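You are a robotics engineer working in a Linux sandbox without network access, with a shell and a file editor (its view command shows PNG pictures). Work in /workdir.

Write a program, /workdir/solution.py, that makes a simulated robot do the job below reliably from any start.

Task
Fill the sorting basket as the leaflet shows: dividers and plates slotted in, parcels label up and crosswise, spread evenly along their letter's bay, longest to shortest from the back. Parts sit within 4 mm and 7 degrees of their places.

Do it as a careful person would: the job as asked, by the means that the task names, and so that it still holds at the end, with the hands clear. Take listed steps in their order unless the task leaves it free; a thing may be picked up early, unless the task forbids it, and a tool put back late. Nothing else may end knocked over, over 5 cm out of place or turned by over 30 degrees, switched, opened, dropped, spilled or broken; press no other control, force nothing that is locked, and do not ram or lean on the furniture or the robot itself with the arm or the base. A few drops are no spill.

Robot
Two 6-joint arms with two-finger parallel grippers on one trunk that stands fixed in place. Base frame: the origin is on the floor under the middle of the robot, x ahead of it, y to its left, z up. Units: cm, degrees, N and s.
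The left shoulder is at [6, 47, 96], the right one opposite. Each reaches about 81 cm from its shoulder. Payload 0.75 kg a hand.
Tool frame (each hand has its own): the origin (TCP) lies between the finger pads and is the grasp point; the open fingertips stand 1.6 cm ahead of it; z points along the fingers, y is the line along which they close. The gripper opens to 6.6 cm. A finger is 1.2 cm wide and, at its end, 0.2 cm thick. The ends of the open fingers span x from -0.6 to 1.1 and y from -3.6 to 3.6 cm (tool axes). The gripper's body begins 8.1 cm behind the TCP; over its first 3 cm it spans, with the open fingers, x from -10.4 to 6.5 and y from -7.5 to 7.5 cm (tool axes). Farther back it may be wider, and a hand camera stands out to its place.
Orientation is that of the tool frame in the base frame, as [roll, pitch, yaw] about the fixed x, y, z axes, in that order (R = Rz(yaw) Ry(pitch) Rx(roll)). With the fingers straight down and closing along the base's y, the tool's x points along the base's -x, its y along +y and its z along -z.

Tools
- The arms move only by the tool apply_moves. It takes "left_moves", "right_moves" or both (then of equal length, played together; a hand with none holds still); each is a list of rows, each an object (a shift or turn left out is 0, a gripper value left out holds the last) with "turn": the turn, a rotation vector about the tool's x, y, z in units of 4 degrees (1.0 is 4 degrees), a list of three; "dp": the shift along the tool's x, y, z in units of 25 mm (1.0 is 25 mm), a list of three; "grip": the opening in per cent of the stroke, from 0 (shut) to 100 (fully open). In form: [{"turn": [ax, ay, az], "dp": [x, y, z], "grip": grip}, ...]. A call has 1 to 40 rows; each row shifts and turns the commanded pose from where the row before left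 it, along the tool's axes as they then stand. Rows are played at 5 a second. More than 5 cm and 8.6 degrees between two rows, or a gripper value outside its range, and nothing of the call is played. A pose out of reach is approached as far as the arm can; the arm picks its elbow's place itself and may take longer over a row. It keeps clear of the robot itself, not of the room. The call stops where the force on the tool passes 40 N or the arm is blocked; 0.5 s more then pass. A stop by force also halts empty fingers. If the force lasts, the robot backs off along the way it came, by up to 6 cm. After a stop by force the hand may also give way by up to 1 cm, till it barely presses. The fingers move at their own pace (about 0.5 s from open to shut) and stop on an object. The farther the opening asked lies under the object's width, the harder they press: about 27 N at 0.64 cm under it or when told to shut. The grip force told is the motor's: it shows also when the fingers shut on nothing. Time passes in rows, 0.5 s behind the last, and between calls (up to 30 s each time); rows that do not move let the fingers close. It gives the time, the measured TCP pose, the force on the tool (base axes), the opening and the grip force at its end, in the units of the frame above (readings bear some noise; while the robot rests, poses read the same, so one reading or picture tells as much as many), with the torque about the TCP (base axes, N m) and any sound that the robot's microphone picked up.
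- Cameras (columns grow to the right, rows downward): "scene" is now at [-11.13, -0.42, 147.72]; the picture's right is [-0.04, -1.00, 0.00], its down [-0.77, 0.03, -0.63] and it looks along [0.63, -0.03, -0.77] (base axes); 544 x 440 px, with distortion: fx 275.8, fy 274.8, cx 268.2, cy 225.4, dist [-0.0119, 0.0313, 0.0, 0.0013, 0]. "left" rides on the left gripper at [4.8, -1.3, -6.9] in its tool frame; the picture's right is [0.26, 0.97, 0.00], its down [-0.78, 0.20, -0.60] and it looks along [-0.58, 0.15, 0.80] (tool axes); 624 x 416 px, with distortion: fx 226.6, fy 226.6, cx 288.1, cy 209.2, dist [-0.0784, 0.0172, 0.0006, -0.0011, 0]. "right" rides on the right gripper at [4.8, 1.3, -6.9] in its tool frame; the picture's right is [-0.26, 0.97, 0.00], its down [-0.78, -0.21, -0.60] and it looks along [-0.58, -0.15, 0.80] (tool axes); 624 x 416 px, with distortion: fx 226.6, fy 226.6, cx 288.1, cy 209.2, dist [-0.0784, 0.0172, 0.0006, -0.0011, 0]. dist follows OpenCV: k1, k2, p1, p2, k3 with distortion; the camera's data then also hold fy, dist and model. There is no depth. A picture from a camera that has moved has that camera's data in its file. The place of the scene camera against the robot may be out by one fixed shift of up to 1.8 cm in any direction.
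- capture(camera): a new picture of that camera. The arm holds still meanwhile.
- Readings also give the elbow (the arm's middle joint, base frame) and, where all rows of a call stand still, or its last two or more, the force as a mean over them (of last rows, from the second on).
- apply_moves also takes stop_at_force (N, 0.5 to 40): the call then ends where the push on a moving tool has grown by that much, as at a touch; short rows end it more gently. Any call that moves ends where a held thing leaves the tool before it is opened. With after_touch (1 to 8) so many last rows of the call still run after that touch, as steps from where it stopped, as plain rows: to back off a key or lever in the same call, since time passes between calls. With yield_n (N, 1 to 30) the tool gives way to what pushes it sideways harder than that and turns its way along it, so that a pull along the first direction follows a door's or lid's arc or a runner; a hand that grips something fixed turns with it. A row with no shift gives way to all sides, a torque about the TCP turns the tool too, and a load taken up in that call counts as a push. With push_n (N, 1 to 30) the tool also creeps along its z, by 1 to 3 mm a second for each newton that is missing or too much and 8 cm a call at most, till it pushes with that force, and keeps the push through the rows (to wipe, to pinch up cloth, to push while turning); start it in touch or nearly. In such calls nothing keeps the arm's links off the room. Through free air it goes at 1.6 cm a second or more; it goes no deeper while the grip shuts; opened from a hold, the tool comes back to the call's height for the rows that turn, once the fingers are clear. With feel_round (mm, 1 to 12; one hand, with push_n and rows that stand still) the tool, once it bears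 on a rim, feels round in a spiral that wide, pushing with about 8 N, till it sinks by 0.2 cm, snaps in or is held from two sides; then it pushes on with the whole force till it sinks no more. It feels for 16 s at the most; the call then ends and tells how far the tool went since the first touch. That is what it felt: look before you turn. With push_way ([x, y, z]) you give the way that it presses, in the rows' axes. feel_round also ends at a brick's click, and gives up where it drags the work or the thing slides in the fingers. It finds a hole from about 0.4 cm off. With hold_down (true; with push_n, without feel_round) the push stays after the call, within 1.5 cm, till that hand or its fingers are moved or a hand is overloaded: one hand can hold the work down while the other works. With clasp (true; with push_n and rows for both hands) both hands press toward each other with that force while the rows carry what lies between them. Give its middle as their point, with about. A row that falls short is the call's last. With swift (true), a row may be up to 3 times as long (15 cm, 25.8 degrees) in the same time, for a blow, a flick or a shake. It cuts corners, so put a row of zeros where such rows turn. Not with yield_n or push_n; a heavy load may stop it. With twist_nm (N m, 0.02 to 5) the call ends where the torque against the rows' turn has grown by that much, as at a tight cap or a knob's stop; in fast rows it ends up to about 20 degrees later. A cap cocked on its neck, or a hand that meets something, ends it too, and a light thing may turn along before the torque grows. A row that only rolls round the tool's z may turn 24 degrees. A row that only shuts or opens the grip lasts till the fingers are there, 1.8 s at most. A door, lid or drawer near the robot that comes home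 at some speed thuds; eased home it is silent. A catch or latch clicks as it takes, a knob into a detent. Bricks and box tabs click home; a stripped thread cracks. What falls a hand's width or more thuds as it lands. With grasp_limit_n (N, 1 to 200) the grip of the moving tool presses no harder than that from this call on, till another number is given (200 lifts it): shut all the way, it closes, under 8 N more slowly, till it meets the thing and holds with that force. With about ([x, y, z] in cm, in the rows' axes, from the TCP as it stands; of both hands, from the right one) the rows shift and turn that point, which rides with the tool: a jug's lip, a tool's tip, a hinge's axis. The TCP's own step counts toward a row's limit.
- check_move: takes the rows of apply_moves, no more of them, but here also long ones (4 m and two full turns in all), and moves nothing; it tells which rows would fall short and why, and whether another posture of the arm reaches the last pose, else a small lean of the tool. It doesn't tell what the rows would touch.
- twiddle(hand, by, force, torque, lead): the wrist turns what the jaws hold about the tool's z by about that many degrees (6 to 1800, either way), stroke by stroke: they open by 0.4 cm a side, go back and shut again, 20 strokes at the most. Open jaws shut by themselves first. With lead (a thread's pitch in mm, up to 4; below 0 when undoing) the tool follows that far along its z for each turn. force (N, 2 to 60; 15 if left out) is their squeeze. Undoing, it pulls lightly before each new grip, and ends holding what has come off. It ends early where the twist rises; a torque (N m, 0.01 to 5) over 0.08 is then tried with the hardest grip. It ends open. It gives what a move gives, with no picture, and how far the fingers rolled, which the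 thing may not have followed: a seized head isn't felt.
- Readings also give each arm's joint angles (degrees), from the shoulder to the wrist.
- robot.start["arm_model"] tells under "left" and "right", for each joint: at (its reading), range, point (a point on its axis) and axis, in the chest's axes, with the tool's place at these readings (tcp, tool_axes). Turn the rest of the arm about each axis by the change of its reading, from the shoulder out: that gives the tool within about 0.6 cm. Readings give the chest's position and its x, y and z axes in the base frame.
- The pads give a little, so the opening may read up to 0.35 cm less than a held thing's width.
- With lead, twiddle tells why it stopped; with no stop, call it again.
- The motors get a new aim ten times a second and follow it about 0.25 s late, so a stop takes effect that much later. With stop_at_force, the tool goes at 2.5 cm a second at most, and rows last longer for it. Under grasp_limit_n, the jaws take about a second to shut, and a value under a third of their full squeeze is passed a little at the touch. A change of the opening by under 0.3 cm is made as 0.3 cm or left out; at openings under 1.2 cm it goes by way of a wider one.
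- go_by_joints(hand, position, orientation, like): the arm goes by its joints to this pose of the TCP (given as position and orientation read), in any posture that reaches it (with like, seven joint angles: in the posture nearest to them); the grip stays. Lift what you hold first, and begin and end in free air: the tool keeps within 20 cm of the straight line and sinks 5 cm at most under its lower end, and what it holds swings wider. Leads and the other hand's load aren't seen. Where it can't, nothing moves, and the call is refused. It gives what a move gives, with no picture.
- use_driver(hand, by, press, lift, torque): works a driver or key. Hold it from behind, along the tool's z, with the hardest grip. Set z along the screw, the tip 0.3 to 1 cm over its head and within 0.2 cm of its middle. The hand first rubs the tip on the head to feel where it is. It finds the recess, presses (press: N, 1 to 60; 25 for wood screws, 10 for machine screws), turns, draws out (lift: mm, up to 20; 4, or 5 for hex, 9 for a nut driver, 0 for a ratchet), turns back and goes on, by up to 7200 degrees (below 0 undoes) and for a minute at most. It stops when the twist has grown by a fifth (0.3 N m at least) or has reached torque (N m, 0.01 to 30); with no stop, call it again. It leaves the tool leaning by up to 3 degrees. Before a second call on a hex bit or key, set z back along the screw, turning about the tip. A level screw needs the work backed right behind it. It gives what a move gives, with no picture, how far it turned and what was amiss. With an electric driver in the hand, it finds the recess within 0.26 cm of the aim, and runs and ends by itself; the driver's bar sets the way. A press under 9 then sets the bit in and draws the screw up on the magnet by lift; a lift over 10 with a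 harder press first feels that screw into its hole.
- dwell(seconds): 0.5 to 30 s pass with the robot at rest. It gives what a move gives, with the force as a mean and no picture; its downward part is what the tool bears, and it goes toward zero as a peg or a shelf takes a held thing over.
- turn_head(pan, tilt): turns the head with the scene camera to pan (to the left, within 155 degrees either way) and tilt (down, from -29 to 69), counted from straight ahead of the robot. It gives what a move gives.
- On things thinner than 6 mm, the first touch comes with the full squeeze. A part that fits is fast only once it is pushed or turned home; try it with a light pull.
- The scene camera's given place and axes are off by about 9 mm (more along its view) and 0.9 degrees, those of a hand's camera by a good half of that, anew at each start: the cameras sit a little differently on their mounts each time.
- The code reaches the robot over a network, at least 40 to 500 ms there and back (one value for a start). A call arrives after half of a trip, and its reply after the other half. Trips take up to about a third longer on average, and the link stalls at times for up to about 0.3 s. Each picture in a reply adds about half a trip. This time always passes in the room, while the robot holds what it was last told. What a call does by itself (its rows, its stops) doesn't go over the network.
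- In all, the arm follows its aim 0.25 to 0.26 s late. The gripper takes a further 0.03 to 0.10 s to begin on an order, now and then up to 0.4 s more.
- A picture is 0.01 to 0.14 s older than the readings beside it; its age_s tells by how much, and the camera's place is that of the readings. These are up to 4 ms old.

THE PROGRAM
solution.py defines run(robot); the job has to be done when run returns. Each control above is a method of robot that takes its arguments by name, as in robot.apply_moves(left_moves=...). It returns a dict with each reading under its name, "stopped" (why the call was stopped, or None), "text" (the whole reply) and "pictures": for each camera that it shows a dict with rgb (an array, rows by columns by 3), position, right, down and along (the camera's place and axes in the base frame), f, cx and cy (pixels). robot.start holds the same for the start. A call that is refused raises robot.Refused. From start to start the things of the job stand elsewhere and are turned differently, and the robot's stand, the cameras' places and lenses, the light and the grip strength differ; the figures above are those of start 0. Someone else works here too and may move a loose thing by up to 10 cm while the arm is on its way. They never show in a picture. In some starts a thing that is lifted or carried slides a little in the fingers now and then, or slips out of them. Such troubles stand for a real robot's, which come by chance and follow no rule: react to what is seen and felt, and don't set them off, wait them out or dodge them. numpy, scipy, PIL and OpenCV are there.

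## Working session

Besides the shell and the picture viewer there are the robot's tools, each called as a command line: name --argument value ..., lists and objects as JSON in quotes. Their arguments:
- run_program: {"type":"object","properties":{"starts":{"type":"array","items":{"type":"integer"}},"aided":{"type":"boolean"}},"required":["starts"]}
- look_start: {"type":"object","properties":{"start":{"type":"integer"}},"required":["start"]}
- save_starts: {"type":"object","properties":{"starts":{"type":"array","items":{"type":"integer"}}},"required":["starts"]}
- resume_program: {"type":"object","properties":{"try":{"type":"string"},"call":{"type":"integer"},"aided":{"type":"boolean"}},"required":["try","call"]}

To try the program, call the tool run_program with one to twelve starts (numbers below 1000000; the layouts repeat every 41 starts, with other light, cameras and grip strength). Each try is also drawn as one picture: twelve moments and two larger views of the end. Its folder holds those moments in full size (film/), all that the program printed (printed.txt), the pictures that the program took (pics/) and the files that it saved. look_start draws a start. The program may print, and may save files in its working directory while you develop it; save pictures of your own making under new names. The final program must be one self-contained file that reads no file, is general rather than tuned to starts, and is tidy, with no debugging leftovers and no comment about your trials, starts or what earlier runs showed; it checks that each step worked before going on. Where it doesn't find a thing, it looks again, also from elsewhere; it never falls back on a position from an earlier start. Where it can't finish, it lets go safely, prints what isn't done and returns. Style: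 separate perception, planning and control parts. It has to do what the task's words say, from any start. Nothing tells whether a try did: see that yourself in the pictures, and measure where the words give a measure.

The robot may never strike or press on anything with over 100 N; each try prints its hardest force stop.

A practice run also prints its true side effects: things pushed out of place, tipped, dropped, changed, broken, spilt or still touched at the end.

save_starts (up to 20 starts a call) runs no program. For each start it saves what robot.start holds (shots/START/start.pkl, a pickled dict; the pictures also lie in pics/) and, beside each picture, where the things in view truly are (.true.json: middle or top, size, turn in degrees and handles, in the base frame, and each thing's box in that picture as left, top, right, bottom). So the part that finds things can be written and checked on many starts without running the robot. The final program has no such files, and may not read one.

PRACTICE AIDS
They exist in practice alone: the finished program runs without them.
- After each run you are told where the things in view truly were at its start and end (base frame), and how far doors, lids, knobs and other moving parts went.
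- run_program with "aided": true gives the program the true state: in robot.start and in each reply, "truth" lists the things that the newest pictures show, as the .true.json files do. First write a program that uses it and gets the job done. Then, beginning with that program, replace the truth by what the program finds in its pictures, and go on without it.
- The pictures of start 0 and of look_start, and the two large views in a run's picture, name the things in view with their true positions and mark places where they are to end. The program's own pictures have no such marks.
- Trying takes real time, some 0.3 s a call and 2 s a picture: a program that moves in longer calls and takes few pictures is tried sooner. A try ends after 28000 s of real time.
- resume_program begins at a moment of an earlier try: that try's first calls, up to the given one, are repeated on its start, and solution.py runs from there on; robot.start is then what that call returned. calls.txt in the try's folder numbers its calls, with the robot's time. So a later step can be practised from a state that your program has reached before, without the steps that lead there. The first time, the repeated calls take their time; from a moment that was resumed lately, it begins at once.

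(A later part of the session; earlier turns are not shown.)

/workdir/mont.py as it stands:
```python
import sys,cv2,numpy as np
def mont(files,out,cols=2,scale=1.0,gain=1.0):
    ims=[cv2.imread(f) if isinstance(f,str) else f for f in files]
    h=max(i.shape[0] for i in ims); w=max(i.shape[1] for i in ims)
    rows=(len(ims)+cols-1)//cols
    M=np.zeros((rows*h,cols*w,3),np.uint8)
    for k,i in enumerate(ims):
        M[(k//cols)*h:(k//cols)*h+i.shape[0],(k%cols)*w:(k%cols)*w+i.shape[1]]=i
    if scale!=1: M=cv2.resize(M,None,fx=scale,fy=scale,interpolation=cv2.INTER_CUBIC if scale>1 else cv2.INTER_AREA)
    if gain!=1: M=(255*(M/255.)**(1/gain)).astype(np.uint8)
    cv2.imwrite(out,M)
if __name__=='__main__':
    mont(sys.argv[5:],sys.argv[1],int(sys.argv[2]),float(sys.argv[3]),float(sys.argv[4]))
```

```bash
cd /workdir && cat src/52_grips.py
```

```text
# ======================================================================================================================
# Planning: grips, handovers and the way of a part to its place
# ======================================================================================================================

LEAST_CLEARANCE = 0.24


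@dataclass
class Grips:
    """Ways to hold a part: the tool's poses in the part's frame, and what each costs."""
    poses: np.ndarray
    widths: np.ndarray
    costs: np.ndarray

    @staticmethod
    def only(pose, width):
        return Grips(pose[None], np.array([width]), np.zeros(1))

    def __getitem__(self, index):
        return Grips(self.poses[index], self.widths[index], self.costs[index])

    def charged(self, costs):
        return Grips(self.poses, self.widths, self.costs + costs)

    def possible(self, most=None):
        """The numbers of the cheapest grips that can be used."""
        return np.argsort(self.costs)[:np.isfinite(self.costs).sum()][:most]


@functools.cache
def grips_of(part):
    """All the grips that hold a part by two opposite faces."""
    length, _, height = part.size
    if part.kind == "parcel":
        along = [x for x in (0, 0.7, -0.7, 1.4, -1.4, 2.1, -2.1) if abs(x) < length / 2 - 0.8]
        levels = [z for z in (0, 0.4, -0.4) if abs(z) < height / 2 - 0.45]
        spots = [(1, (x, 0, z), 0.35 * abs(x) + 0.3 * abs(z)) for x in along for z in levels]
        spots += [(2, (x, 0, 0), 1.0 + 0.35 * abs(x)) for x in along]
        spots += [(0, (0, 0, z), 0.5 + 0.3 * abs(z)) for z in levels if length < FULL_OPENING - 1]
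    elif part.kind == "divider":
        spots = [(1, (x, 0, 1.9), 0.03 * x * x) for x in (0, 2, -2, 4, -4, 6, -6, 8, -8)]
    else:
        spots = [(1, (0, 0, 1.3), 0.0)] + [(1, (x, 0, z), 1.5) for x in (-1.0, 1.0) for z in (1.7, 0.7, 0.0)]
        spots += [(0, (0, 0, z), 1.5) for z in (1.5, 0.3)]
        for y in (-0.55, 0.55):  # the very tips of the fingers take a plate that has fallen
            spots += [(0, (0, y, z), 12.0) for z in (-1.8, -0.9, 0, 0.9, 1.8)] + [(2, (x, y, 0), 14.0) for x in (-1, 1)]
    closing = {0: turn("z", 90), 1: np.eye(4), 2: turn("x", 90)}
    angle, roll = grid(range(0, 360, 10), (0, 180))
    turns = turn("y", angle) @ turn("z", roll) @ shift(*-PAD)
    grips = Grips(np.concatenate([shift(*spot) @ closing[axis] @ turns for axis, spot, _ in spots]),
                  np.repeat([part.size[axis] for axis, _, _ in spots], len(turns)),
                  np.repeat([cost for _, _, cost in spots], len(turns)))
    body = apply(grips.poses, np.vstack(list(BODY_POINTS.values())))
    return grips[box_distance(body, -part.size / 2, part.size / 2).min(axis=1) > 0.8]


def askew_grips(parcel, pose):
    """Grips that are turned about the upright, for a parcel to which no hand can stand square."""
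    grips = grips_of(parcel)
    number, angle = grid(np.nonzero((abs((pose @ grips.poses)[:, 2, 1]) < 0.1) & (grips.costs < 0.7))[0],
                         (12, -12, 24, -24, 36, -36))
    tools, cosine = pose @ grips.poses[number], np.cos(np.radians(angle))
    pads = shift(*apply(tools, [PAD])[:, 0].T)
    poses = inverse(pose) @ pads @ turn("z", angle) @ inverse(pads) @ tools
    widths = np.minimum((grips.widths[number] + 2.0 * np.sqrt(1 - cosine ** 2)) / cosine,
                        abs(poses[:, :3, 1]) @ parcel.size)
    return Grips(poses, widths, grips.costs[number] + 0.3 * abs(angle))[widths < FULL_OPENING - 0.8]


def held_points(part, grip, inset=0.0):
    """Points on the edges of a held part, in the tool frame."""
    return apply(inverse(grip), box_edges(inset - part.size / 2, part.size / 2 - inset, 0.9))


@dataclass
class Reach:
    """How a hand takes a part from a resting pose, or leaves it there."""
    hand: str
    pose: np.ndarray
    grip: np.ndarray
    width: float
    tool: np.ndarray
    opening: float
    lift: float


def way_up(tool, lift, load=None):
    """Tool poses that lead up from a grip and a little toward the robot. Fingers without a load first draw back."""
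    rise = np.linspace(0, lift, 7)[:, None]
    straight = {"parcel": 2.0, "plate": 4.0, "divider": 8.0}[load.kind] if load else 3.0
    back = np.minimum(rise, 0.0 if load else 3.0)
    poses = np.repeat(tool[..., None, :, :], len(rise), axis=-3)
    poses[..., :3, 3] += (rise - back) * [0, 0, 1] - back * poses[..., :3, 2] - (rise - straight).clip(0) * [0.17, 0, 0]
    return poses


class Access:
    """The cheapest way for a hand to use each grip for leaving a part at one resting pose.

    Where the hand has no room to stand square to a parcel, it tips about the parcel's length.
    """

    TIPS, TIP_COST = (0, 7, -7, 13, -13, 19, -19, 25, -25, 30, -30), 0.12
    GAPS = ((1.0, 0.0), (0.45, 0.8))  # between the open fingers and the part, each with its cost
    LEEWAY = 0.0  # how near the parcel itself may come to other things beyond the usual

    def __init__(self, obstacles, hand, part, pose, grips):
        self.obstacles, self.hand, self.part, self.pose, self.grips = obstacles, hand, part, pose, grips
        self.height = abs(pose[2, :3]) @ part.size
        ring = pose[:3, 3] + np.column_stack(grid((-4, 0, 4), (-4, 0, 4), (0,)))
        top = obstacles.at(np.vstack([ring, apply(pose, box_corners(part.size / 2))]))[:, -1].max()
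        self.lift = np.clip(top + 2.0 - (pose[2, 3] - self.height / 2), 6.0, 13.0)
        self.costs = np.full(len(grips.costs), np.inf)
        self.tools, self.openings = pose @ grips.poses, grips.widths.copy()
        usable = (abs(self.tools[:, 2, 1]) < 0.6) & (self.tools[:, 2, 2] < -0.25) & np.isfinite(grips.costs)
        tips = self.TIPS if part.kind == "parcel" else (0,)
        for tip, (gap, gap_cost) in itertools.product(tips, self.GAPS):
            least = self.TIP_COST * abs(tip) + gap_cost
            numbers = np.nonzero(usable & (self.costs > least + 0.3))[0]
            for batch in np.array_split(numbers, len(numbers) // 120 + 1):
                self._improve(batch, tip, gap, least)

    def _tipped(self, index, tip, rise):
        """The tools, raised and then tipped about the part's middle."""
        tools = self.pose @ self.grips.poses[index]
        middle = shift(*self.pose[:3, 3]) @ turn("z", np.degrees(np.arctan2(tools[:, 1, 1], tools[:, 0, 1])))
        return middle @ turn("y", tip) @ shift(z=rise) @ inverse(middle) @ tools

    def _tools(self, index, tip):
        """A tipped parcel is set on its edge. It sinks back between the opening fingers, and so stays in the middle."""
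        sine, cosine = abs(np.sin(np.radians(tip))), np.cos(np.radians(tip))
        rise = (self.grips.widths[index] / 2 - 0.35) * sine - (self.height / 2 - 0.35) * (1 - cosine)
        return self._tipped(index, tip, rise / cosine)

    def _other_ways(self, index, tools, openings):
        """The tool poses, and the points that ride along, of the ways on which the hand holds the part."""
        way = way_up(tools, self.lift, self.part)
        ways = [(way, gripper_points(self.hand, self.grips.widths[index]))]
        if self.part.kind == "parcel":
            ways.append((way[:, 1:], held_points(self.part, self.grips.poses[index], self.LEEWAY)))
        return ways

    def _improve(self, index, tip, gap, least):
        tools, widths = self._tools(index, tip), self.grips.widths[index]
        openings = np.minimum(widths + 2 * gap + self.height * abs(np.sin(np.radians(tip))) / 2, FULL_OPENING)
        empty = way_up(tools, self.lift)
        joints = solve_joints(self.hand, np.concatenate([empty, way_up(tools, self.lift, self.part)], axis=1))
        lean = np.degrees(np.arccos(np.clip(-(self.pose @ self.grips.poses[index])[:, 2, 2], -1, 1)))
        costs = least + 0.02 * lean + joint_cost(joints)
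        good = np.nonzero(costs < self.costs[index])[0]
        good = good[self.obstacles.clearance(apply(tools[good], gripper_points(self.hand, openings[good])))
                    > LEAST_CLEARANCE]
        if not len(good):
            return
        ways = [(empty[good], gripper_points(self.hand, openings[good])),
                *self._other_ways(index[good], tools[good], openings[good])]
        clearance = np.hstack([self.obstacles.clearance(apply(way, points[:, None])) for way, points in ways]).min(1)
        costs[good] += np.where(clearance > LEAST_CLEARANCE, 5.0 * (1.0 - clearance).clip(0) ** 2, np.inf)
        good = good[costs[good] < self.costs[index[good]]]
        self.costs[index[good]], self.tools[index[good]] = costs[good], tools[good]
        self.openings[index[good]] = openings[good]

    def charged(self):
        return self.grips.charged(self.costs)

    def reach(self, number):
        return Reach(self.hand, self.pose, self.grips.poses[number], self.grips.widths[number], self.tools[number],
                     self.openings[number], self.lift)


class PickAccess(Access):
    """The ways for a hand to take a part up. A parcel may lie against other things."""

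    TIPS, TIP_COST, LEEWAY = (0, 7, -7), 0.6, 0.6
    RISE = 0.0  # how far over their grip tipped fingers take hold, if the parcel is high enough

    def _tools(self, index, tip):
        """A parcel stays level between tipped fingers, so both must reach its sides. Else there is no tool pose."""
        tools, widths = self._tipped(index, tip, 0.0), self.grips.widths[index]
        if not tip:
            return tools
        ends = tools @ shift(PAD[0], np.outer((1, -1), widths / 2), FINGERTIP)
        heights = ends[..., 2, 3] - (self.pose[2, 3] - self.height / 2)
        rise = np.minimum(self.height - 0.62 - heights.max(axis=0), self.RISE)
        rise[heights.min(axis=0) + rise < 0.3] = np.nan
        return self._tipped(index, tip, rise / np.cos(np.radians(tip)))


class DragAccess(PickAccess):
    """The ways for a hand to take hold of a parcel, drag it to a target near by, and leave it there."""

    TIPS, TIP_COST, RISE = (0, 7, -7, 10, -10, 13, -13, 16, -16, 19, -19, 25, -25), 0.2, 0.4
    GAPS = Access.GAPS + ((0.15, 3.5),)

    def __init__(self, obstacles, hand, part, pose, target):
        self.drag = blend(pose, target, 1.0, 12.0) @ inverse(pose)
        grips = grips_of(part)
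        super().__init__(obstacles, hand, part, pose, grips[abs(grips.poses[:, 2, 1]) < 0.5])

    def _other_ways(self, index, tools, openings):
        way, widths = self.drag @ tools[:, None], self.grips.widths[index]
        load = held_points(self.part, inverse(self.pose) @ tools, self.LEEWAY)
        return [(way, np.concatenate([gripper_points(self.hand, widths), load], axis=1)),
                (way_up(way[:, -1], self.lift), gripper_points(self.hand, openings))]


def joint_cost(joints):
    """What it costs to go through these postures: more near the ends of the ranges, and infinite beyond them."""
    room = joint_room(joints).min(axis=-1)
    smooth = np.nan_to_num(abs(np.diff(joints, axis=-2)).max(axis=(-1, -2))) < 60
    return np.where((room > 0) & smooth, 1.5 * (1 - room / 14).clip(0) ** 2, np.inf)


@dataclass
class Handover:
    """How the other hand takes a held part over in the air."""
    hand: str  # the hand that takes it
    pose: np.ndarray  # of the part
    grip: np.ndarray
    width: float


HANDOVER_GAP, HANDOVER_BACK = 0.7, 7.0


def hands_apart(giver, given, taken):
    """How far apart two hands stay while one closes in on a part and the other lets go of it."""
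    distance = np.inf
    for hand, mine, theirs in ((giver, given, taken), (other(giver), taken, given)):
        points = gripper_points(other(hand), np.minimum(theirs.widths + HANDOVER_GAP, FULL_OPENING))[:, ::2]
        for back in (0.0, 2.5):
            near = apply(inverse(mine.poses) @ theirs.poses @ shift(z=-back), points)
            widths = mine.widths[:, None]
            distance = np.minimum(distance, gripper_distance(hand, near, widths, widths + 2 * HANDOVER_GAP).min(axis=1))
    return distance


def meeting_pose(obstacles, world, part, giver, given, taken):
    """A pose of the part over the basket at which both hands reach their grips, with its cost."""
    x, y, z, yaw, pitch, roll = grid((-7, 0), (-6, 0, 6), (101, 107), range(0, 360, 30), (-60, -30, 0, 30, 60),
                                     range(0, 360, 30))
    poses = shift(min(world.basket[0, 3], 44) + x, y, z) @ turn("z", yaw) @ turn("y", pitch) @ turn("x", roll)
    tools = {giver: poses @ given, other(giver): poses @ taken}
    ways = {hand: tools[hand][:, None] @ shift(z=[0, -HANDOVER_BACK]) for hand in HANDS}
    joints = {hand: solve_joints(hand, ways[hand]) for hand in HANDS}
    costs = 0.04 * (z - 101) + 0.01 * abs(y) + sum(joint_cost(joints[hand]) for hand in HANDS)
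    for hand in HANDS:
        costs = costs + 0.004 * np.nan_to_num(abs(joints[hand][:, 0, [3, 5]]).sum(axis=1))
        costs[tools[hand][:, 1, 2] * SIDE[hand] > -0.35] = np.inf
    for best in np.argsort(costs)[:min(np.isfinite(costs).sum(), 60)]:
        points = [apply(ways[hand][best], gripper_points(hand, FULL_OPENING)).reshape(-1, 3) for hand in HANDS]
        if obstacles.clearance(np.vstack(points + [apply(poses[best], box_corners(part.size / 2))])) > 2.9:
            return poses[best], costs[best]
    return None, np.inf


@dataclass(order=True)
class Plan:
    cost: float = np.inf
    number: int = 0  # of the grip that it begins with
    step: object = field(default=None, compare=False)  # what to do next with the part in the hand


class Planner:
    """Finds how a part gets to its place: at once, through the other hand, or by way of a rest and a new grip."""

    HANDOVER_COST, REST_COST, ASKEW_COST = 5.0, 6.0, 50.0

    def __init__(self, world, part, target):
        self.world, self.part, self.target = world, part, target
        self.obstacles = Obstacles(world, without=part)
        self.grips = grips_of(part)
        self.arrival = functools.cache(lambda hand: self._access(hand, target, self.grips))

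    def _access(self, hand, pose, grips):
        return Access(self.obstacles, hand, self.part, pose, grips)

    def _picks(self, hand, pose, grips):
        return PickAccess(self.obstacles, hand, self.part, pose, grips)

    def _leave(self, hand, held, pose, extra=0.0):
        access = self._access(hand, pose, held)
        costs = access.charged().costs + extra
        best = np.argmin(costs)
        return Plan(costs[best], best, access.reach(best))

    def _pass(self, hand, held, wanted, extra=0.0):
        """The best handover from one of the held grips to one of the wanted ones."""
        first, second = grid(held.possible(250), wanted.possible(250))
        given, taken = held.poses[first], wanted.poses[second]
        apart = np.linalg.norm(apply(given, [PAD]) - apply(taken, [PAD]), axis=-1)[:, 0]
        crossed = abs((given[:, :3, 1] * taken[:, :3, 1]).sum(axis=1)) < 0.5
        wrists = np.linalg.norm(apply(given, [(0, 0, -10)]) - apply(taken, [(0, 0, -10)]), axis=-1)[:, 0]
        costs = np.where((crossed | (apart > 1.6)) & (wrists > 14), held.costs[first] + wanted.costs[second], np.inf)
        order = np.argsort(costs)[:np.isfinite(costs).sum()][:4000]
        plan, tried = Plan(), 0
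        for batch in np.array_split(order, len(order) // 300 + 1):
            if not len(batch) or costs[batch[0]] + self.HANDOVER_COST + extra + 1.0 > plan.cost:
                break
            room = hands_apart(hand, held[first[batch]], wanted[second[batch]])
            totals = np.where(room > 0.45, costs[batch] + 4.0 * (1.3 - room).clip(0) ** 2, np.inf)
            for k in np.argsort(totals)[:min(np.isfinite(totals).sum(), 3)]:
                total, pair = totals[k] + self.HANDOVER_COST + extra, batch[k]
                if total + 1.0 < plan.cost and tried < 12:
                    tried += 1
                    pose, cost = meeting_pose(self.obstacles, self.world, self.part, hand, given[pair], taken[pair])
                    if total + cost < plan.cost:
                        step = Handover(other(hand), pose, taken[pair], wanted.widths[second[pair]])
                        plan = Plan(total + cost, first[pair], step)
        return plan

    def _rests(self, hands, lie=np.eye(4)):
        """Free places for the part that these hands may well reach, the roomiest and handiest first."""
        world, part = self.world, self.part
        if part.kind != "parcel":
            slots = [world.target(each) for each in PARTS if each.kind == part.kind and each is not part]
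            return list(filter(world.is_vacant, slots))
        half = abs(lie[:3, :3]) @ part.size / 2
        frames = [world.basket @ shift(x, y) for x in (-4, 0, 4) for y in BAY_Y.values()]
        frames += [world.board @ shift(x, y) for x in range(-12, 13, 3) for y in range(-39, 40, 3) if abs(y) > 25]
        poses = (np.array(frames)[:, None] @ flat_pose(0, 0, half[2], np.arange(0, 360, 90))).reshape(-1, 4, 4)
        outline = box_edges(-half - [0.2, 1.5, 0], half + [0.2, 1.5, 0], 0.6)
        points = apply(poses, outline[outline[:, 2] < 0.01 - half[2]])
        room = ((self.obstacles.at(points) < points[..., 2:] + 0.1).all(axis=1) * Obstacles.MARGINS).max(axis=1)
        spans = np.array([np.linalg.norm(poses[:, :3, 3] - SHOULDER[hand], axis=1) for hand in hands])
        costs = (0.004 * (spans - 45) ** 2).sum(axis=0) - 0.5 * room
        usable = (room > 0) & (spans.max(axis=0) < 72) & (np.linalg.norm((poses - self.target)[:, :3, 3], axis=1) > 1)
        return list(poses[usable][np.argsort(costs[usable])] @ lie)

    def _relays(self, putter, most):
        """Rests from which a hand can bring the part straight to its place, each with what that costs."""
        for finisher in HANDS:
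            arrival = self.arrival(finisher).charged()
            grips = arrival[arrival.possible(60)]
            onward = ((pose, self._picks(finisher, pose, grips).charged().costs.min())
                      for pose in (self._rests({putter, finisher})[:80] if len(grips.costs) else ()))
            yield from itertools.islice((relay for relay in onward if np.isfinite(relay[1])), most)

    def _at_once(self, hand, held):
        return self._leave(hand, held, self.target)

    def _by_pass(self, hand, held):
        return self._pass(hand, held, self.arrival(other(hand)).charged())

    def _by_rest(self, hand, held):
        numbers = held.possible(150)
        plan = min((self._leave(hand, held[numbers], pose, self.REST_COST + onward)
                    for pose, onward in self._relays(hand, 16)), default=Plan())
        return Plan(plan.cost, numbers[plan.number], plan.step)

    def _by_pass_and_rest(self, hand, held):
        plan, putter = Plan(), other(hand)
        for pose, onward in self._relays(putter, 6):
            if self.REST_COST + onward + self.HANDOVER_COST + 3.0 < plan.cost:
                wanted = self._access(putter, pose, self.grips).charged()
                plan = min(plan, self._pass(hand, held, wanted, self.REST_COST + onward))
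        return plan

    def _by_rest_and_more(self, hand, held):
        plan = Plan()
        for pose in self._rests({hand})[:4]:
            option = self._leave(hand, held, pose, self.REST_COST)
            if option.cost < plan.cost:
                holds = {each: self._picks(each, pose, self.grips).charged() for each in HANDS}
                plan = min(plan, Plan(option.cost + self._best(holds, 3)[1].cost, option.number, option.step))
        return plan

    def _best(self, holds, depth=5):
        """The best of the hands that can hold the part, with its plan. A longer way is tried only if it may pay."""
        ways = ((0.0, self._at_once), (10.0, self._by_pass), (18.0, self._by_rest), (26.0, self._by_pass_and_rest),
                (60.0, self._by_rest_and_more))
        best_hand, best = None, Plan()
        for (worth_it, way), (hand, held) in itertools.product(ways[:depth], holds.items()):
            if len(held.possible()) and best.cost > worth_it + held.costs.min():
                plan = way(hand, held)
                if plan.cost < best.cost:
                    best_hand, best = hand, plan
        return best_hand, best

    def drag_from(self, pose):
        """How to drag a parcel that lies near its place, or None."""
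        if self.part.kind != "parcel" or pose[2, 2] < 0.99 or not alike(pose, self.target, 3.5, 40.0):
            return None
        accesses = [DragAccess(self.obstacles, hand, self.part, pose, self.target) for hand in HANDS]
        best = min(accesses, key=lambda access: access.charged().costs.min())
        return next(map(best.reach, best.charged().possible(1)), None)

    def _take(self, pose, grips):
        picks = {hand: self._picks(hand, pose, grips) for hand in HANDS}
        hand, plan = self._best({hand: access.charged() for hand, access in picks.items()})
        return hand and picks[hand].reach(plan.number), plan.cost

    def from_rest(self, pose):
        """How to take the part up, and what its whole way costs; that is infinite if there is no way."""
        reach, cost = self._take(pose, self.grips)
        if cost > 30 and self.part.kind != "parcel":
            return min((reach, cost), self._take(pose @ FLIPS[1], self.grips), key=lambda option: option[1])
        return (reach, cost) if reach else self._take(pose, askew_grips(self.part, pose).charged(self.ASKEW_COST))

    def from_hand(self, hand, grip, width):
        """What to do with the part that a hand holds: a Reach, a Handover, or None if there is no way."""
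        return self._best({hand: Grips.only(grip, width)})[1].step

    def set_down(self, hand, grip, width, origin):
        """Any way to be rid of the held part: back to its origin, or to a free place, on any of its faces."""
        lies = [turn("x", angle) for angle in (0, 180, 90, -90)] if self.part.kind == "parcel" else [np.eye(4)]
        origins = [origin] if self.part.kind == "parcel" or origin[2, 2] > 0.99 else []
        for pose in origins + [pose for lie in lies for pose in self._rests({hand}, lie)[:24]]:
            plan = self._leave(hand, Grips.only(grip, width), pose)
            if np.isfinite(plan.cost):
                return plan.step
        raise Trouble(f"no place to set the {self.part.name} down")
```

```bash
cd /workdir && cat src/40_views.py && cat tmp/dg.py && python3 tmp/dg.py 2>&1 | tail -30
```

```text
# ======================================================================================================================
# Perception: pictures and outlines
# ======================================================================================================================

class View:
    """A picture together with the pose of the camera that took it."""

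    def __init__(self, picture, hand=None, opening=0.0):
        self.rgb = np.asarray(picture["rgb"])
        self.focal = np.array([picture["f"], picture.get("fy", picture["f"])])
        self.middle = np.array([picture["cx"], picture["cy"]])
        self.lens = np.asarray(picture.get("dist", np.zeros(5)), float)
        axes = Rotation.from_matrix(np.column_stack([picture["right"], picture["down"], picture["along"]]))
        self.told_pose = self.pose = make_pose(axes.as_matrix(), picture["position"])
        self.hand, self.opening = hand, opening
        self.tool = self.joints = None
        self.board_tint = None  # how the board looks to this camera
        self.free = np.ones(self.rgb.shape[:2], np.uint8)

    def __hash__(self):
        return id(self.rgb)

    def __eq__(self, view):
        """Views of one picture share what is computed from its pixels."""
        return self.rgb is view.rgb

    @property
    def matrix(self):
        return np.array([[self.focal[0], 0, self.middle[0]], [0, self.focal[1], self.middle[1]], [0, 0, 1]])

    def flatten(self, points):
        """Where points of the room fall in an ideal camera of focal length 1."""
        local = apply(inverse(self.pose), points)
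        return local[..., :2] / np.maximum(local[..., 2:], 1e-3)

    def project(self, points):
        x, y = np.moveaxis(np.clip(self.flatten(points), -5, 5), -1, 0)
        k1, k2, p1, p2, k3 = self.lens
        r2 = np.minimum(x * x + y * y, 4.0)
        gain = 1 + r2 * (k1 + r2 * (k2 + r2 * k3))
        bent = np.stack([x * gain + 2 * p1 * x * y + p2 * (r2 + 2 * x * x),
                         y * gain + 2 * p2 * x * y + p1 * (r2 + 2 * y * y)], axis=-1)
        return bent * self.focal + self.middle

    def on_level(self, pixels, z):
        """Where the rays through these pixels meet a level plane."""
        flat = cv2.undistortPointsIter(np.asarray(pixels, float).reshape(-1, 1, 2), self.matrix, self.lens, None, None,
                                       (cv2.TERM_CRITERIA_COUNT, 20, 0))[:, 0]
        rays = np.column_stack([flat, np.ones(len(flat))]) @ self.pose[:3, :3].T
        return self.pose[:3, 3] + rays * ((z - self.pose[2, 3]) / np.minimum(rays[:, 2], -1e-3))[:, None]

    def cover(self, points, margin=0):
        """The pixels that the hull of these points covers."""
        mask = np.zeros(self.free.shape, np.uint8)
        ahead = points[apply(inverse(self.pose), points)[:, 2] > 0.3]
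        if len(ahead) > 2:
            hull = cv2.convexHull(np.round(self.project(ahead) * 8).astype(np.int32))
            cv2.fillConvexPoly(mask, hull, 1, shift=3)
            if margin:
                cv2.polylines(mask, [hull], True, 1, thickness=2 * margin, shift=3)
        return mask

    def mask_fingers(self):
        self.free = self.unmasked().past_fingers(self.tool, self.opening, margin=5).free

    def without(self, pixels):
        view = copy.copy(self)
        view.free = self.free * (pixels == 0)
        return view

    def past_fingers(self, tool, opening, margin):
        """This view without the pixels that the fingers of a tool cover."""
        fingers = np.split(apply(tool, finger_points(opening)), 2)
        return self.without(sum(self.cover(finger, margin) for finger in fingers))

    def unmasked(self):
        view = copy.copy(self)
        view.free = np.ones_like(self.free)
        return view

    def down_to(self, level, relief):
        """This view without the pixels whose rays meet something known before they come down to a level."""
        height, width = self.free.shape
        ends = self.on_level(np.column_stack(grid(np.arange(1, height, 3), np.arange(1, width, 3))[::-1]), level)
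        shares = np.arange(0.05, 13, 0.35)[:, None, None] / max(self.pose[2, 3] - level, 1.0)
        rays = ends + shares.clip(0, 1) * (self.pose[:3, 3] - ends)
        hidden = (relief.at(rays) >= rays[..., 2]).any(axis=0).reshape((height + 1) // 3, -1).astype(np.uint8)
        return self.without(cv2.resize(hidden, (width, height), interpolation=cv2.INTER_NEAREST))


def sample(image, pixels):
    """The values of a one-channel image at these pixels, and 0 outside it."""
    flat = pixels.reshape(-1, 2)
    values = ndimage.map_coordinates(image, (flat[:, 1], flat[:, 0]), order=1, output=np.float32)
    return values.reshape(pixels.shape[:-1])


@functools.lru_cache(maxsize=4)
def smoothed(view, sigma):
    return cv2.GaussianBlur(view.rgb.astype(np.float32), (0, 0), sigma)


def redness(view, sigma=0.8):
    """About 1 on the basket and 0 on everything else."""
    red, green, blue = cv2.split(smoothed(view, sigma))
    return np.clip(((red - green) / (red + green + 8) - 0.12) / 0.16, 0, 1) * (blue < red)


def outline_samples(view, points, count):
    """Points of the room that lie evenly round the outline of a hull, with the outward directions in the picture."""
    flat = view.flatten(points)
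    order = cv2.convexHull((flat * 1000).astype(np.float32), returnPoints=False)[:, 0]
    order = np.r_[order, order[0]]
    along = np.r_[0, np.cumsum(np.linalg.norm(np.diff(flat[order], axis=0), axis=1) + 1e-9)]
    stations = (np.arange(count) + 0.5) / count * along[-1]
    here, ahead = (np.column_stack([np.interp(stations + lead, along, axis) for axis in points[order].T])
                   for lead in (0, along[-1] * 1e-4))
    tangent = unit(view.project(ahead) - view.project(here) + 1e-12)
    return here, np.column_stack([tangent[:, 1], -tangent[:, 0]])


def find_edges(view, evidence, points, reach, count):
    """Looks across a hull's outline for the step in the evidence. Gives points, normals, edge pixels and contrasts."""
    here, normals = outline_samples(view, points, count)
    pixels = view.project(here)
    scale = view.focal[0] / np.linalg.norm(here - view.pose[:3, 3], axis=1)
    offsets = np.maximum(reach * scale, 3.0)[:, None] * np.linspace(-1, 1, 25)
    lines = pixels[:, None] + offsets[..., None] * normals[:, None]
    seen = sample(view.free, lines) > 0.99
    values = np.where(seen, sample(evidence, lines) - 0.5, 0)
    step = np.argmax(np.cumsum(values, axis=1) - 0.002 * abs(np.arange(25) - 12), axis=1).clip(0, 23)
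    rows, inside = np.arange(count), np.arange(25) <= step[:, None]
    before, after = values[rows, step], values[rows, step + 1]
    share = np.clip(before / np.maximum(before - after, 1e-6), 0, 1)
    found = offsets[rows, step] + share * (offsets[:, 1] - offsets[:, 0])
    contrast = np.minimum((values * inside).sum(1) / (step + 1), -(values * ~inside).sum(1) / (24 - step)) * 2
    visible = seen[:, 8:17].all(axis=1)
    contrast = np.where(seen[rows, step] & seen[rows, step + 1] & (step > 0) & (step < 23), contrast.clip(0, 1), 0)
    return here[visible], normals[visible], (pixels + found[:, None] * normals)[visible], contrast[visible]


@dataclass
class Fit:
    pose: np.ndarray
    score: float  # 1 for a perfect match
    seen: float  # the share that is visible


def refine(misfit, pose, doubt, frame, stages):
    """Moves a pose until its misfit is least, stage by stage. Gives the pose and the last gaps and weights.

    The doubt tells how far it may plausibly shift along and turn about the axes of the frame. For a stack of poses the
    misfit gives the gaps of each, in units beyond which a gap is an outlier, and the weights of the gaps.
    """
    centre = make_pose(frame[:3, :3], pose[:3, 3])
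    doubt, change = np.asarray(doubt, float), np.zeros(6)
    nudge = np.diag(np.minimum(1.0, np.repeat([0.02, 0.3], 3) / doubt))

    def moved(vector):
        return centre @ from_vector(vector * doubt) @ inverse(centre) @ pose

    for stage in stages:
        gaps, weights = misfit(np.array([moved(change + vector) for vector in (np.zeros(6), *nudge)]), stage)
        slope, step = (gaps[0] - gaps[1:]).T / np.diag(nudge), np.zeros(6)
        for _ in range(4):
            robust = weights / (1 + (gaps[0] - slope @ step) ** 2)
            step = np.linalg.solve((slope.T * robust) @ slope + np.eye(6), (slope.T * robust) @ gaps[0] - change)
        change = change + step
    return moved(change), gaps[0] - slope @ step, weights


def fit_outline(views, evidences, shape, pose, doubt, reaches=(1.0, 0.6, 0.4, 0.3, 0.3), frame=np.eye(4), count=60,
                lowest=0.0):
    """Moves a convex shape until its outline, from the lowest level up, lies on the evidence's edges in all views."""
    def misfit(poses, reach):
        gaps, weights = [], []
        for view, evidence in zip(views, evidences):
            found = find_edges(view, evidence, apply(poses[0], shape), reach, count)
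            here, normals, edges, contrast = (each[found[0][:, 2] > lowest] for each in found)
            size = np.linalg.norm(here - view.pose[:3, 3], axis=1) / view.focal[0]
            gap = ((edges - view.project(apply(poses @ inverse(poses[0]), here))) * normals).sum(axis=-1) * size
            gaps.append(gap / (0.4 * reach))
            weights.append(contrast * (0.2 * reach) ** 2 / (0.12 ** 2 + size ** 2))
        return np.hstack(gaps), np.concatenate(weights)

    pose, gaps, weights = refine(misfit, pose, doubt, frame, reaches)
    whole = sum((outline_samples(view, apply(pose, shape), count)[0][:, 2] > lowest).sum() for view in views)
    on_edge = (weights > 0) * np.exp(-(gaps * 0.4 * reaches[-1] / 0.2) ** 2)
    return Fit(pose, on_edge.mean() if len(gaps) else 0.0, len(gaps) / max(whole, 1))


import glob,re,numpy as np
n=0
for f in sorted(glob.glob('runs/0*_start*/log.txt')):
    cur=None;first=False;rows={}
    for l in open(f):
        m=re.match(r'(\w+ (?:divider|parcel)|plate \w) t=',l)
        if m: cur=m.group(1)
        if l.startswith('review'): cur=None
        if cur and 'divider' in cur:
            r=rows.setdefault(cur,dict(e=None,pecks=0,exc=0,hand=''))
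            if l.startswith(' put'): r['hand']+=l.split()[1][0]+l.split('lean')[1].split()[0]+' '
            if l.startswith(' pass'): r['hand']+='pass '
            m=re.search(r'grip unseen truth-est \[(.*?)\] yaw (\S+) tilt (\d+) \(est tilt (\d+)',l)
            if m and r['e'] is None: r['e']=np.array(m.group(1).split(),float),m.group(2),int(m.group(3))-int(m.group(4))
            r['pecks']+='peck failed' in l;r['exc']+='EXC' in l
    for k,r in rows.items():
        n+=1
        if r['e'] and (abs(r['e'][0]).max()>.3 or abs(r['e'][2])>1 or r['pecks']>1 or r['exc']): print(f[5:-8],k,r)
print(n)
016_start0 left divider {'e': (array([  0.87, -11.44, -12.65]), '0', -1), 'pecks': 3, 'exc': 1, 'hand': 'r30 '}
017_start4 left divider {'e': (array([-0.5 ,  0.15,  0.07]), '1', 0), 'pecks': 0, 'exc': 0, 'hand': 'r30 '}
018_start10 right divider {'e': (array([  1.14,  11.04, -12.77]), '0', 0), 'pecks': 0, 'exc': 0, 'hand': 'r11 '}
019_start10 right divider {'e': (array([  0.25,  10.81, -13.28]), '-0', -1), 'pecks': 10, 'exc': 1, 'hand': 'r10 r10 '}
023_start4 right divider {'e': (array([1.33, 0.03, 0.05]), '0', 0), 'pecks': 0, 'exc': 0, 'hand': 'r0 '}
024_start9 left divider {'e': (array([ 0.17, -0.27, -0.37]), '1', 0), 'pecks': 0, 'exc': 0, 'hand': 'pass l11 '}
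025_start11 right divider {'e': (array([ 0.06, -0.02, -0.69]), '-0', 1), 'pecks': 0, 'exc': 0, 'hand': 'r0 '}
025_start21 right divider {'e': (array([-0.1 , -0.06, -1.3 ]), '0', 0), 'pecks': 0, 'exc': 0, 'hand': 'r1 '}
030_start127 right divider {'e': (array([-0.44, -0.04, -0.01]), '-0', 0), 'pecks': 0, 'exc': 0, 'hand': 'r10 '}
030_start133 right divider {'e': (array([-0.47, -0.12,  0.03]), '0', 0), 'pecks': 0, 'exc': 0, 'hand': 'r10 '}
030_start72 left divider {'e': (array([0.15, 0.31, 0.01]), '0', 1), 'pecks': 0, 'exc': 0, 'hand': 'r20 '}
032_start64 left divider {'e': (array([-0.23,  0.14, -0.54]), '0', 2), 'pecks': 0, 'exc': 0, 'hand': 'r20 '}
032_start64 right divider {'e': (array([-0.02, -0.06, -0.58]), '0', 0), 'pecks': 1, 'exc': 0, 'hand': 'r0 '}
032_start69 left divider {'e': (array([ 0.07, -0.06, -0.28]), '-0', 3), 'pecks': 0, 'exc': 0, 'hand': 'r20 '}
037_start73 left divider {'e': (array([-0.08, -0.03, -0.27]), '0', 2), 'pecks': 0, 'exc': 0, 'hand': 'r30 '}
037_start73 right divider {'e': (array([-0.11,  0.03, -1.25]), '0', 1), 'pecks': 0, 'exc': 0, 'hand': 'r0 '}
038_start15 left divider {'e': (array([ 0.25, -0.01, -0.05]), '-0', 0), 'pecks': 0, 'exc': 1, 'hand': 'l30 r0 '}
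038_start5 left divider {'e': (array([-0.07, -0.09, -0.63]), '-0', 0), 'pecks': 8, 'exc': 7, 'hand': 'l0 l0 r20 l0 l0 l0 l0 l0 l0 l0 '}
142
```

```bash
cd /workdir && cat dev/lib.py && cat dev/hooks.py && cat dev/mk.sh && ls dev && cat dev/e16.py
```

```text
import glob,pickle,sys,time
sys.path.insert(0,'/workdir');sys.path.insert(0,'/workdir/dev')
exec(compile(''.join(open(f).read() for f in sorted(glob.glob('/workdir/src/*.py'))),'/workdir/tmp/all.py','exec'))
open('/workdir/tmp/all.py','w').write(''.join(open(f).read() for f in sorted(glob.glob('/workdir/src/*.py'))))
np.set_printoptions(precision=2,suppress=True,linewidth=220)
from mont import mont
from truth import truth
def load(f): return pickle.load(open(f,'rb'))
exec(open('/workdir/dev/aid.py').read())
def views_of(d,tag=None):
    out=[]
    for f in sorted(glob.glob(d+'/v*.pkl')):
        r=load(f);r['n']=int(f[-7:-4])
        if tag is None or r['tag'].startswith(tag): out.append(r)
    return out
def cal_of(r):
    C=Calibration.__new__(Calibration);C.sightings=[];C.baskets=[];C.fingers={}
    C.models={h:ArmModel(h,r['told_mount'][h],e if e.ndim==2 else np.array([e[:6],0*e[:6],0*e[:6],e[6:]])) for h,e in r['errors'].items()}
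    return C
def view_of(r,C=None):
    if r['cam']=='scene': return View(r['pic'])
    return (C or cal_of(r)).correct(View(r['pic'],r['cam'],r['opening'][r['cam']]))
def recal(d):
    """new-style calibration for an old run"""
    A=views_of(d);V=[r for r in A if r['tag']=='cal' and r['cam']!='scene'];last=A[len(V)+1];C=cal_of(last);C.new_basket_place(last['home'])
    for r in V:
        s=sight_floor(view_of(r,C),last['home'],1.5)
        if s and s.lead>4: C.sightings.append((s,0))
    B=C._fit()
    for h in 2*HANDS: B=C.add_fingers(h)
    return C,B
def crop_overlay(v,shapes,centre,half=70,z=4,gain=1.4,lines=()):
    c=np.round(v.project(np.array([centre],float))[0]).astype(int)
    M=np.array([[z,0,(half-c[0])*z],[0,z,(half-c[1])*z]],float)
    im=cv2.warpAffine(v.rgb[...,::-1].copy(),M,(2*half*z,2*half*z),flags=cv2.INTER_CUBIC);im=(255*(im/255.)**(1/gain)).astype(np.uint8)
    for pts,col in shapes:
        p=v.project(outline_samples(v,pts,120)[0])@M[:,:2].T+M[:,2];cv2.polylines(im,[np.round(p).astype(np.int32)],True,col,1,cv2.LINE_AA)
    for pts,col in lines:
        for p in v.project(pts)@M[:,:2].T+M[:,2]: cv2.circle(im,tuple(np.round(p).astype(int)),1,col,-1)
    return im
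PART={p.name:p for p in PARTS}
def held_of(r):
    for h in HANDS:
        if r['held'][h]: n,g,w=r['held'][h];return h,PART[n],r['tools'][h]@inverse(g)
def state(r):
    """view and world as they were at a saved picture"""
    v=view_of(r);w=World(r['home']);w.basket=r['basket'];w.poses={PART[n]:q for n,q in r['poses'].items()};w.stands=r['stands']
    if r['cam']!='scene': v.board_tint=r['tints'].get(r['cam'])
    return v,w
def rec(d,n): return load('/workdir/runs/%s/v%03d.pkl'%(d,n))
def overlay(v,w,gain=1.3,extra=()):
    im=(255*(v.rgb[...,::-1]/255.)**(1/gain)).astype(np.uint8).copy()
    for p,q in list(w.poses.items())+list(extra):
        if (apply(inverse(v.pose),apply(q,shape_of(p)))[:,2]>1).all():
            cv2.polylines(im,[np.round(v.project(outline_samples(v,apply(q,shape_of(p)),120)[0])).astype(np.int32)],True,(0,255,255),1,cv2.LINE_AA)
    return im
def tile(ims,cols,out='/workdir/tmp/m.png',scale=1):
    h=max(i.shape[0] for i in ims);w=max(i.shape[1] for i in ims)
    ims=[np.pad(i,((0,h-i.shape[0]),(0,w-i.shape[1]),(0,0))) for i in ims]+[np.zeros((h,w,3),np.uint8)]*(-len(ims)%cols)
    cv2.imwrite(out,cv2.resize(np.vstack([np.hstack(ims[i:i+cols]) for i in range(0,len(ims),cols)]),None,fx=scale,fy=scale,interpolation=cv2.INTER_AREA))

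# ---- dev: logging hooks
_run=run
def hook(cls,name,before=None,after=None):
    f=getattr(cls,name)
    def g(self,*a,**k):
        if before: before(self,*a,**k)
        r=f(self,*a,**k)
        if after: after(self,r,*a,**k)
        return r
    setattr(cls,name,g)
def run(robot):
    S=Spy(robot);J=Job(S);S.rig=rig=J.rig;S.G=None;S.eyes=J.eyes
    def tag(t): S.tag=t
    def stamp(): return 't=%.0f real %.0f call %d v%d'%(S.t,time.time()-T0,S.calls,S.n)
    def rel(p): w=rig.world;return to_vector(inverse(w.target(p))@w.poses[p])[[0,1,2,5]] if p in w.poses else None
    def terr(p,pose):
        if S.G is None or not S.truth: return ''
        return truth_error(S,p,pose)
    def found(s,r):
        if 'sorting basket' in S.truth: S.b0=S.truth['sorting basket']['centre'][:2];S.G=gauge(rig.world.home,S.b0)
        LOG('home',rig.world.home[:2,3],yaw_of(rig.world.home),stamp())
    if 'sorting basket' in S.truth: S.b0=S.truth['sorting basket']['centre'][:2]
    hook(Eyes,'find_basket',lambda s:tag('cal'),found)
    def surveyed(s,r):
        w=rig.world;LOG('survey',stamp(),'missing',[p.name for p in s.missing()],'leaflet',w.leaflet_side)
        if S.G is not None:
            for p,q in w.poses.items():
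                t=truth_for(S,p,q)
                if t and np.linalg.norm((S.G@true_pose(t)-q)[:3,3])>.35: LOG('   ',p.name,truth_error(S,p,q,False))
    hook(Eyes,'survey',lambda s:tag('survey'),surveyed)
    hook(Eyes,'search',lambda s,p,n:(tag('search '+p.name),LOG('  SEARCH',p.name,n,stamp())),lambda s,r,p,n:LOG('  SEARCHED',r and to_vector(rig.world.poses[p]),r and terr(p,rig.world.poses[p]),stamp()))
    def c0(s,p,h): tag('confirm '+p.name);S.old=rig.world.poses[p]
    hook(Eyes,'confirm',c0,lambda s,r,p,h:LOG('  v%d confirm'%(S.n-1),*(('moved %.2f %.0f'%difference(S.old,rig.world.poses[p]),terr(p,rig.world.poses[p])) if p in rig.world.poses else ('GONE',))))
    def g0(s,h,looker=None): tag(('offer ' if looker not in (None,h) else 'grip ')+rig.held[h].part.name);S.old=rig.held[h].grip
    hook(Eyes,'check_grip',g0,lambda s,r,h,looker=None:LOG('  v%d %s'%(S.n-1,'offer' if looker not in (None,h) else 'grip'),'unseen' if S.old is rig.held[h].grip else 'moved %.2f %.0f'%difference(inverse(S.old),inverse(rig.held[h].grip)),terr(rig.held[h].part,rig.arms[h].tool@inverse(rig.held[h].grip))))
    def m0(s,p,v=None): tag('result '+p.name);S.n0=S.n
    hook(Eyes,'measure',m0,lambda s,r,p,v=None:LOG('  v%d RESULT'%(S.n-1),p.name,'+%d'%(S.n-S.n0),rel(p),terr(p,rig.world.poses[p]) if p in rig.world.poses else ''))
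    def t0(s,v=None,**k): S.oldb=rig.world.basket
    def t1(s,r,v,**k):
        d=to_vector(inverse(S.oldb)@rig.world.basket)[[0,1,5]]
        if not r or abs(d[:2]).max()>.15 or S.tag=='slide': LOG('    basket',d if r else 'unseen', rig.world.basket[:2,3]-rig.world.home[:2,3],'%.2f'%yaw_of(inverse(rig.world.home)@rig.world.basket))
    hook(Eyes,'track_basket',t0,t1)
    def t2(s,r): LOG('    both',to_vector(inverse(S.oldb)@rig.world.basket)[[0,1,5]],'at',to_vector(inverse(rig.world.home)@rig.world.basket)[[0,1,5]],'lead',[((tool_pose(h,a.command)-tool_pose(h,a.at_ease))[:3,3]).round(1).tolist() for h,a in rig.arms.items()],[round(a.opening,2) for a in rig.arms.values()])
    hook(Eyes,'track_basket_by_both',t0,t2)
    hook(Handler,'drag',lambda s,p,r:LOG(' drag',describe(r)))
    hook(Eyes,'relocate_basket',lambda s:(tag('relocate'),LOG('  RELOCATE',stamp())))
    hook(Handler,'pick',lambda s,p,r:LOG(' pick',describe(r)))
    hook(Handler,'put',lambda s,r:LOG(' put',describe(r)))
    hook(Handler,'hand_over',lambda s,g,r:LOG(' pass',describe(r)))
    hook(Handler,'_shut_on',None,lambda s,r,h,p,q,w,o:(not r or abs(w-rig.arms[h].opening)>.3) and LOG('  SHUT' if r else '  MISS',w,rig.arms[h].opening))
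    hook(Handler,'slide_basket',lambda s,g,t:(tag('slide'),LOG('slide to',g[:2,3]-rig.world.home[:2,3],stamp())))
    hook(SlotSearch,'failed_at',lambda s,f:LOG('  peck failed',to_vector(f)))
    hook(Arm,'sinks',None,lambda s,r,P,lag:LOG('    sinks',len(P),bool(r),(s.tool-P[-1])[:3,3],'F',np.array(S.reply[s.hand+'_wrist_force']),'w',s.opening))
    hook(Arm,'draw_up',lambda s,h:setattr(S,'c0',S.calls),lambda s,r,h:(S.calls-S.c0>h/1.0+1.5 or not r) and LOG('  DRAW_UP',r,S.calls-S.c0,'calls'))
    hook(Handler,'lay_down',lambda s,h:LOG(' LAY DOWN',stamp()))
    hook(Handler,'_insert',lambda s,r,e,*a:LOG('  tilt',e.tilt))
    def ins(s,r,h,looker,seat): LOG('  seated' if r else '  NOT SEATED',to_vector(inverse(seat)@rig.arms[h].tool@inverse(rig.held[h].final_grip)),looker)
    hook(Handler,'_is_seated',None,ins)
    hook(Eyes,'watch',None,lambda s,r,h:r or LOG('  NO WATCH'))
    def traced(robot,commands,_play=play,**o):
        try: _play(robot,commands,**o)
        finally:
            with open('trace.txt','a') as t:
                for a,c in commands.items():
                    e=to_vector(tool_pose(a.hand,a.reading))[:3]-to_vector(tool_pose(a.hand,np.array(c[-1])-a.reading+a.at_ease*0+a.reading+a.slack.predict(a.reading)))[:3]
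                    print('   ',a.hand,'cmd',np.array(c[-1]).round(1),'read-cmd',(a.reading-c[-1]).round(1),'lag',e,'F',np.array(S.reply[a.hand+'_wrist_force']),'J',S.reply[a.hand+'_joint angles'],file=t)
    globals()['play']=traced
    hook(Job,'bring',lambda s,p:LOG(p.name,stamp()))
    hook(Job,'review',lambda s:LOG('review',stamp()))
    def bo(s): LOG('  TROUBLE',stamp(),traceback.format_exc()[-400:] if 'Trouble' not in traceback.format_exc()[-300:] else '')
    hook(Handler,'back_off',bo)
    def attempt(self,action,*a,_f=Job.attempt):
        def wrapped(*a):
            try: action(*a)
            except Exception as e:
                LOG('  EXC',repr(e)[:300] if isinstance(e,(Trouble,NoWay)) else traceback.format_exc()[-900:]);raise
        return _f(self,wrapped,*a)
    Job.attempt=attempt
    try: experiment(J,S)
    except Exception: LOG(traceback.format_exc()[-2500:])
    LOG('end',stamp(),'drags',sum(J.drags.values()));tag('end');J.eyes.overview()
#!/bin/bash
cd /workdir; cat src/*.py dev/harness.py dev/aid.py dev/hooks.py dev/$1.py > solution.py; python3 -m py_compile solution.py
aid.py
base.py
carve.py
crop.py
drop.py
drops.py
e1.py
e10.py
e11.py
e12.py
e13.py
e14.py
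e15.py
e16.py
e2.py
e3.py
e4.py
e5.py
e6.py
e7.py
e8.py
e9.py
ed.py
fake.py
fric.py
geo.py
harness.py
hooks.py
kfit.py
kfit2.py
kfit3.py
kin0.py
lat0.py
lat1.py
leaf.py
leaf2.py
leaf3.py
lib.py
mk.sh
plot.py
puts.py
show.sh
t1.py
t2.py
t3.py
truth.py
x1.py
xlib.py
def arm_drops(J,S,heights):
    """heights: part -> list of (height, sideways)"""
    rig=J.rig;pick=Handler.pick
    def dropping(self,part,reach):
        if not heights.get(part): return pick(self,part,reach)
        pick_draw=Arm.draw_up
        def draw(arm,h):
            Arm.draw_up=pick_draw;start=arm.tool;H,side=heights[part].pop(0);ok=pick_draw(arm,min(h,H))
            arm.line(shift(-.17*max(H-{'parcel':2,'plate':4,'divider':8}[part.kind],0),0,H)@start,1.5)
            if H>6.5: arm.line(shift(*side)@arm.tool,1.5)
            arm.grip(arm.opening+.5);LOG('  DROPPED',part.name,'%.1f'%H,side)
            arm.line(shift(z=2)@arm.tool,1.5)
            raise Trouble('dropped on purpose')
        Arm.draw_up=draw
        try: return pick(self,part,reach)
        finally: Arm.draw_up=pick_draw
    Handler.pick=dropping
def seed_of(S): return int(abs(S.start['left_position'][0])*1000+abs(S.start['right_position'][1])*77)
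def experiment(J,S):
    LIMIT[0]=3000;rng=np.random.default_rng(seed_of(S)+1)
    any(J.attempt(J.prepare) for _ in range(3));w=J.world
    J.attempt(J.bring_basket_near,DIVIDERS)
    p=PARCELS[rng.integers(10)]
    for _ in range(3):
        if not J.rig.holder() and p in w.poses:
            reach,c=Planner(w,p,w.target(p)).from_rest(w.poses[p])
            if reach: w.poses[p]=reach.pose;J.attempt(J.handler.pick,p,reach)
    if J.rig.holder(): J.attempt(J.handler.lay_down,J.rig.holder());print('laid down',p.name,J.eyes.search(p,J.last_seen(p)))
    which=rng.integers(2)
    if which: J.bring(DIVIDERS[0])
    p=DIVIDERS[which];H=rng.uniform(5,13)
    arm_drops(J,S,{p:[(H,np.r_[rng.uniform(-3,0),rng.uniform(-1,3)+(H>10)*rng.uniform(0,8)])]})
    for _ in range(3):
        if p in w.poses: J.attempt(J.step,p)
    S.tag='fallen';near=w.last_seen[p];views=[]
    for dx in (0,-7,7):
        vs=[]
        for k in range(3):
            v=J.eyes.look_at(np.r_[near[0]+dx,near[1],79.],earlier=vs)
            if v: vs.append(v)
    J.attempt(J.rig.park,*HANDS)
```

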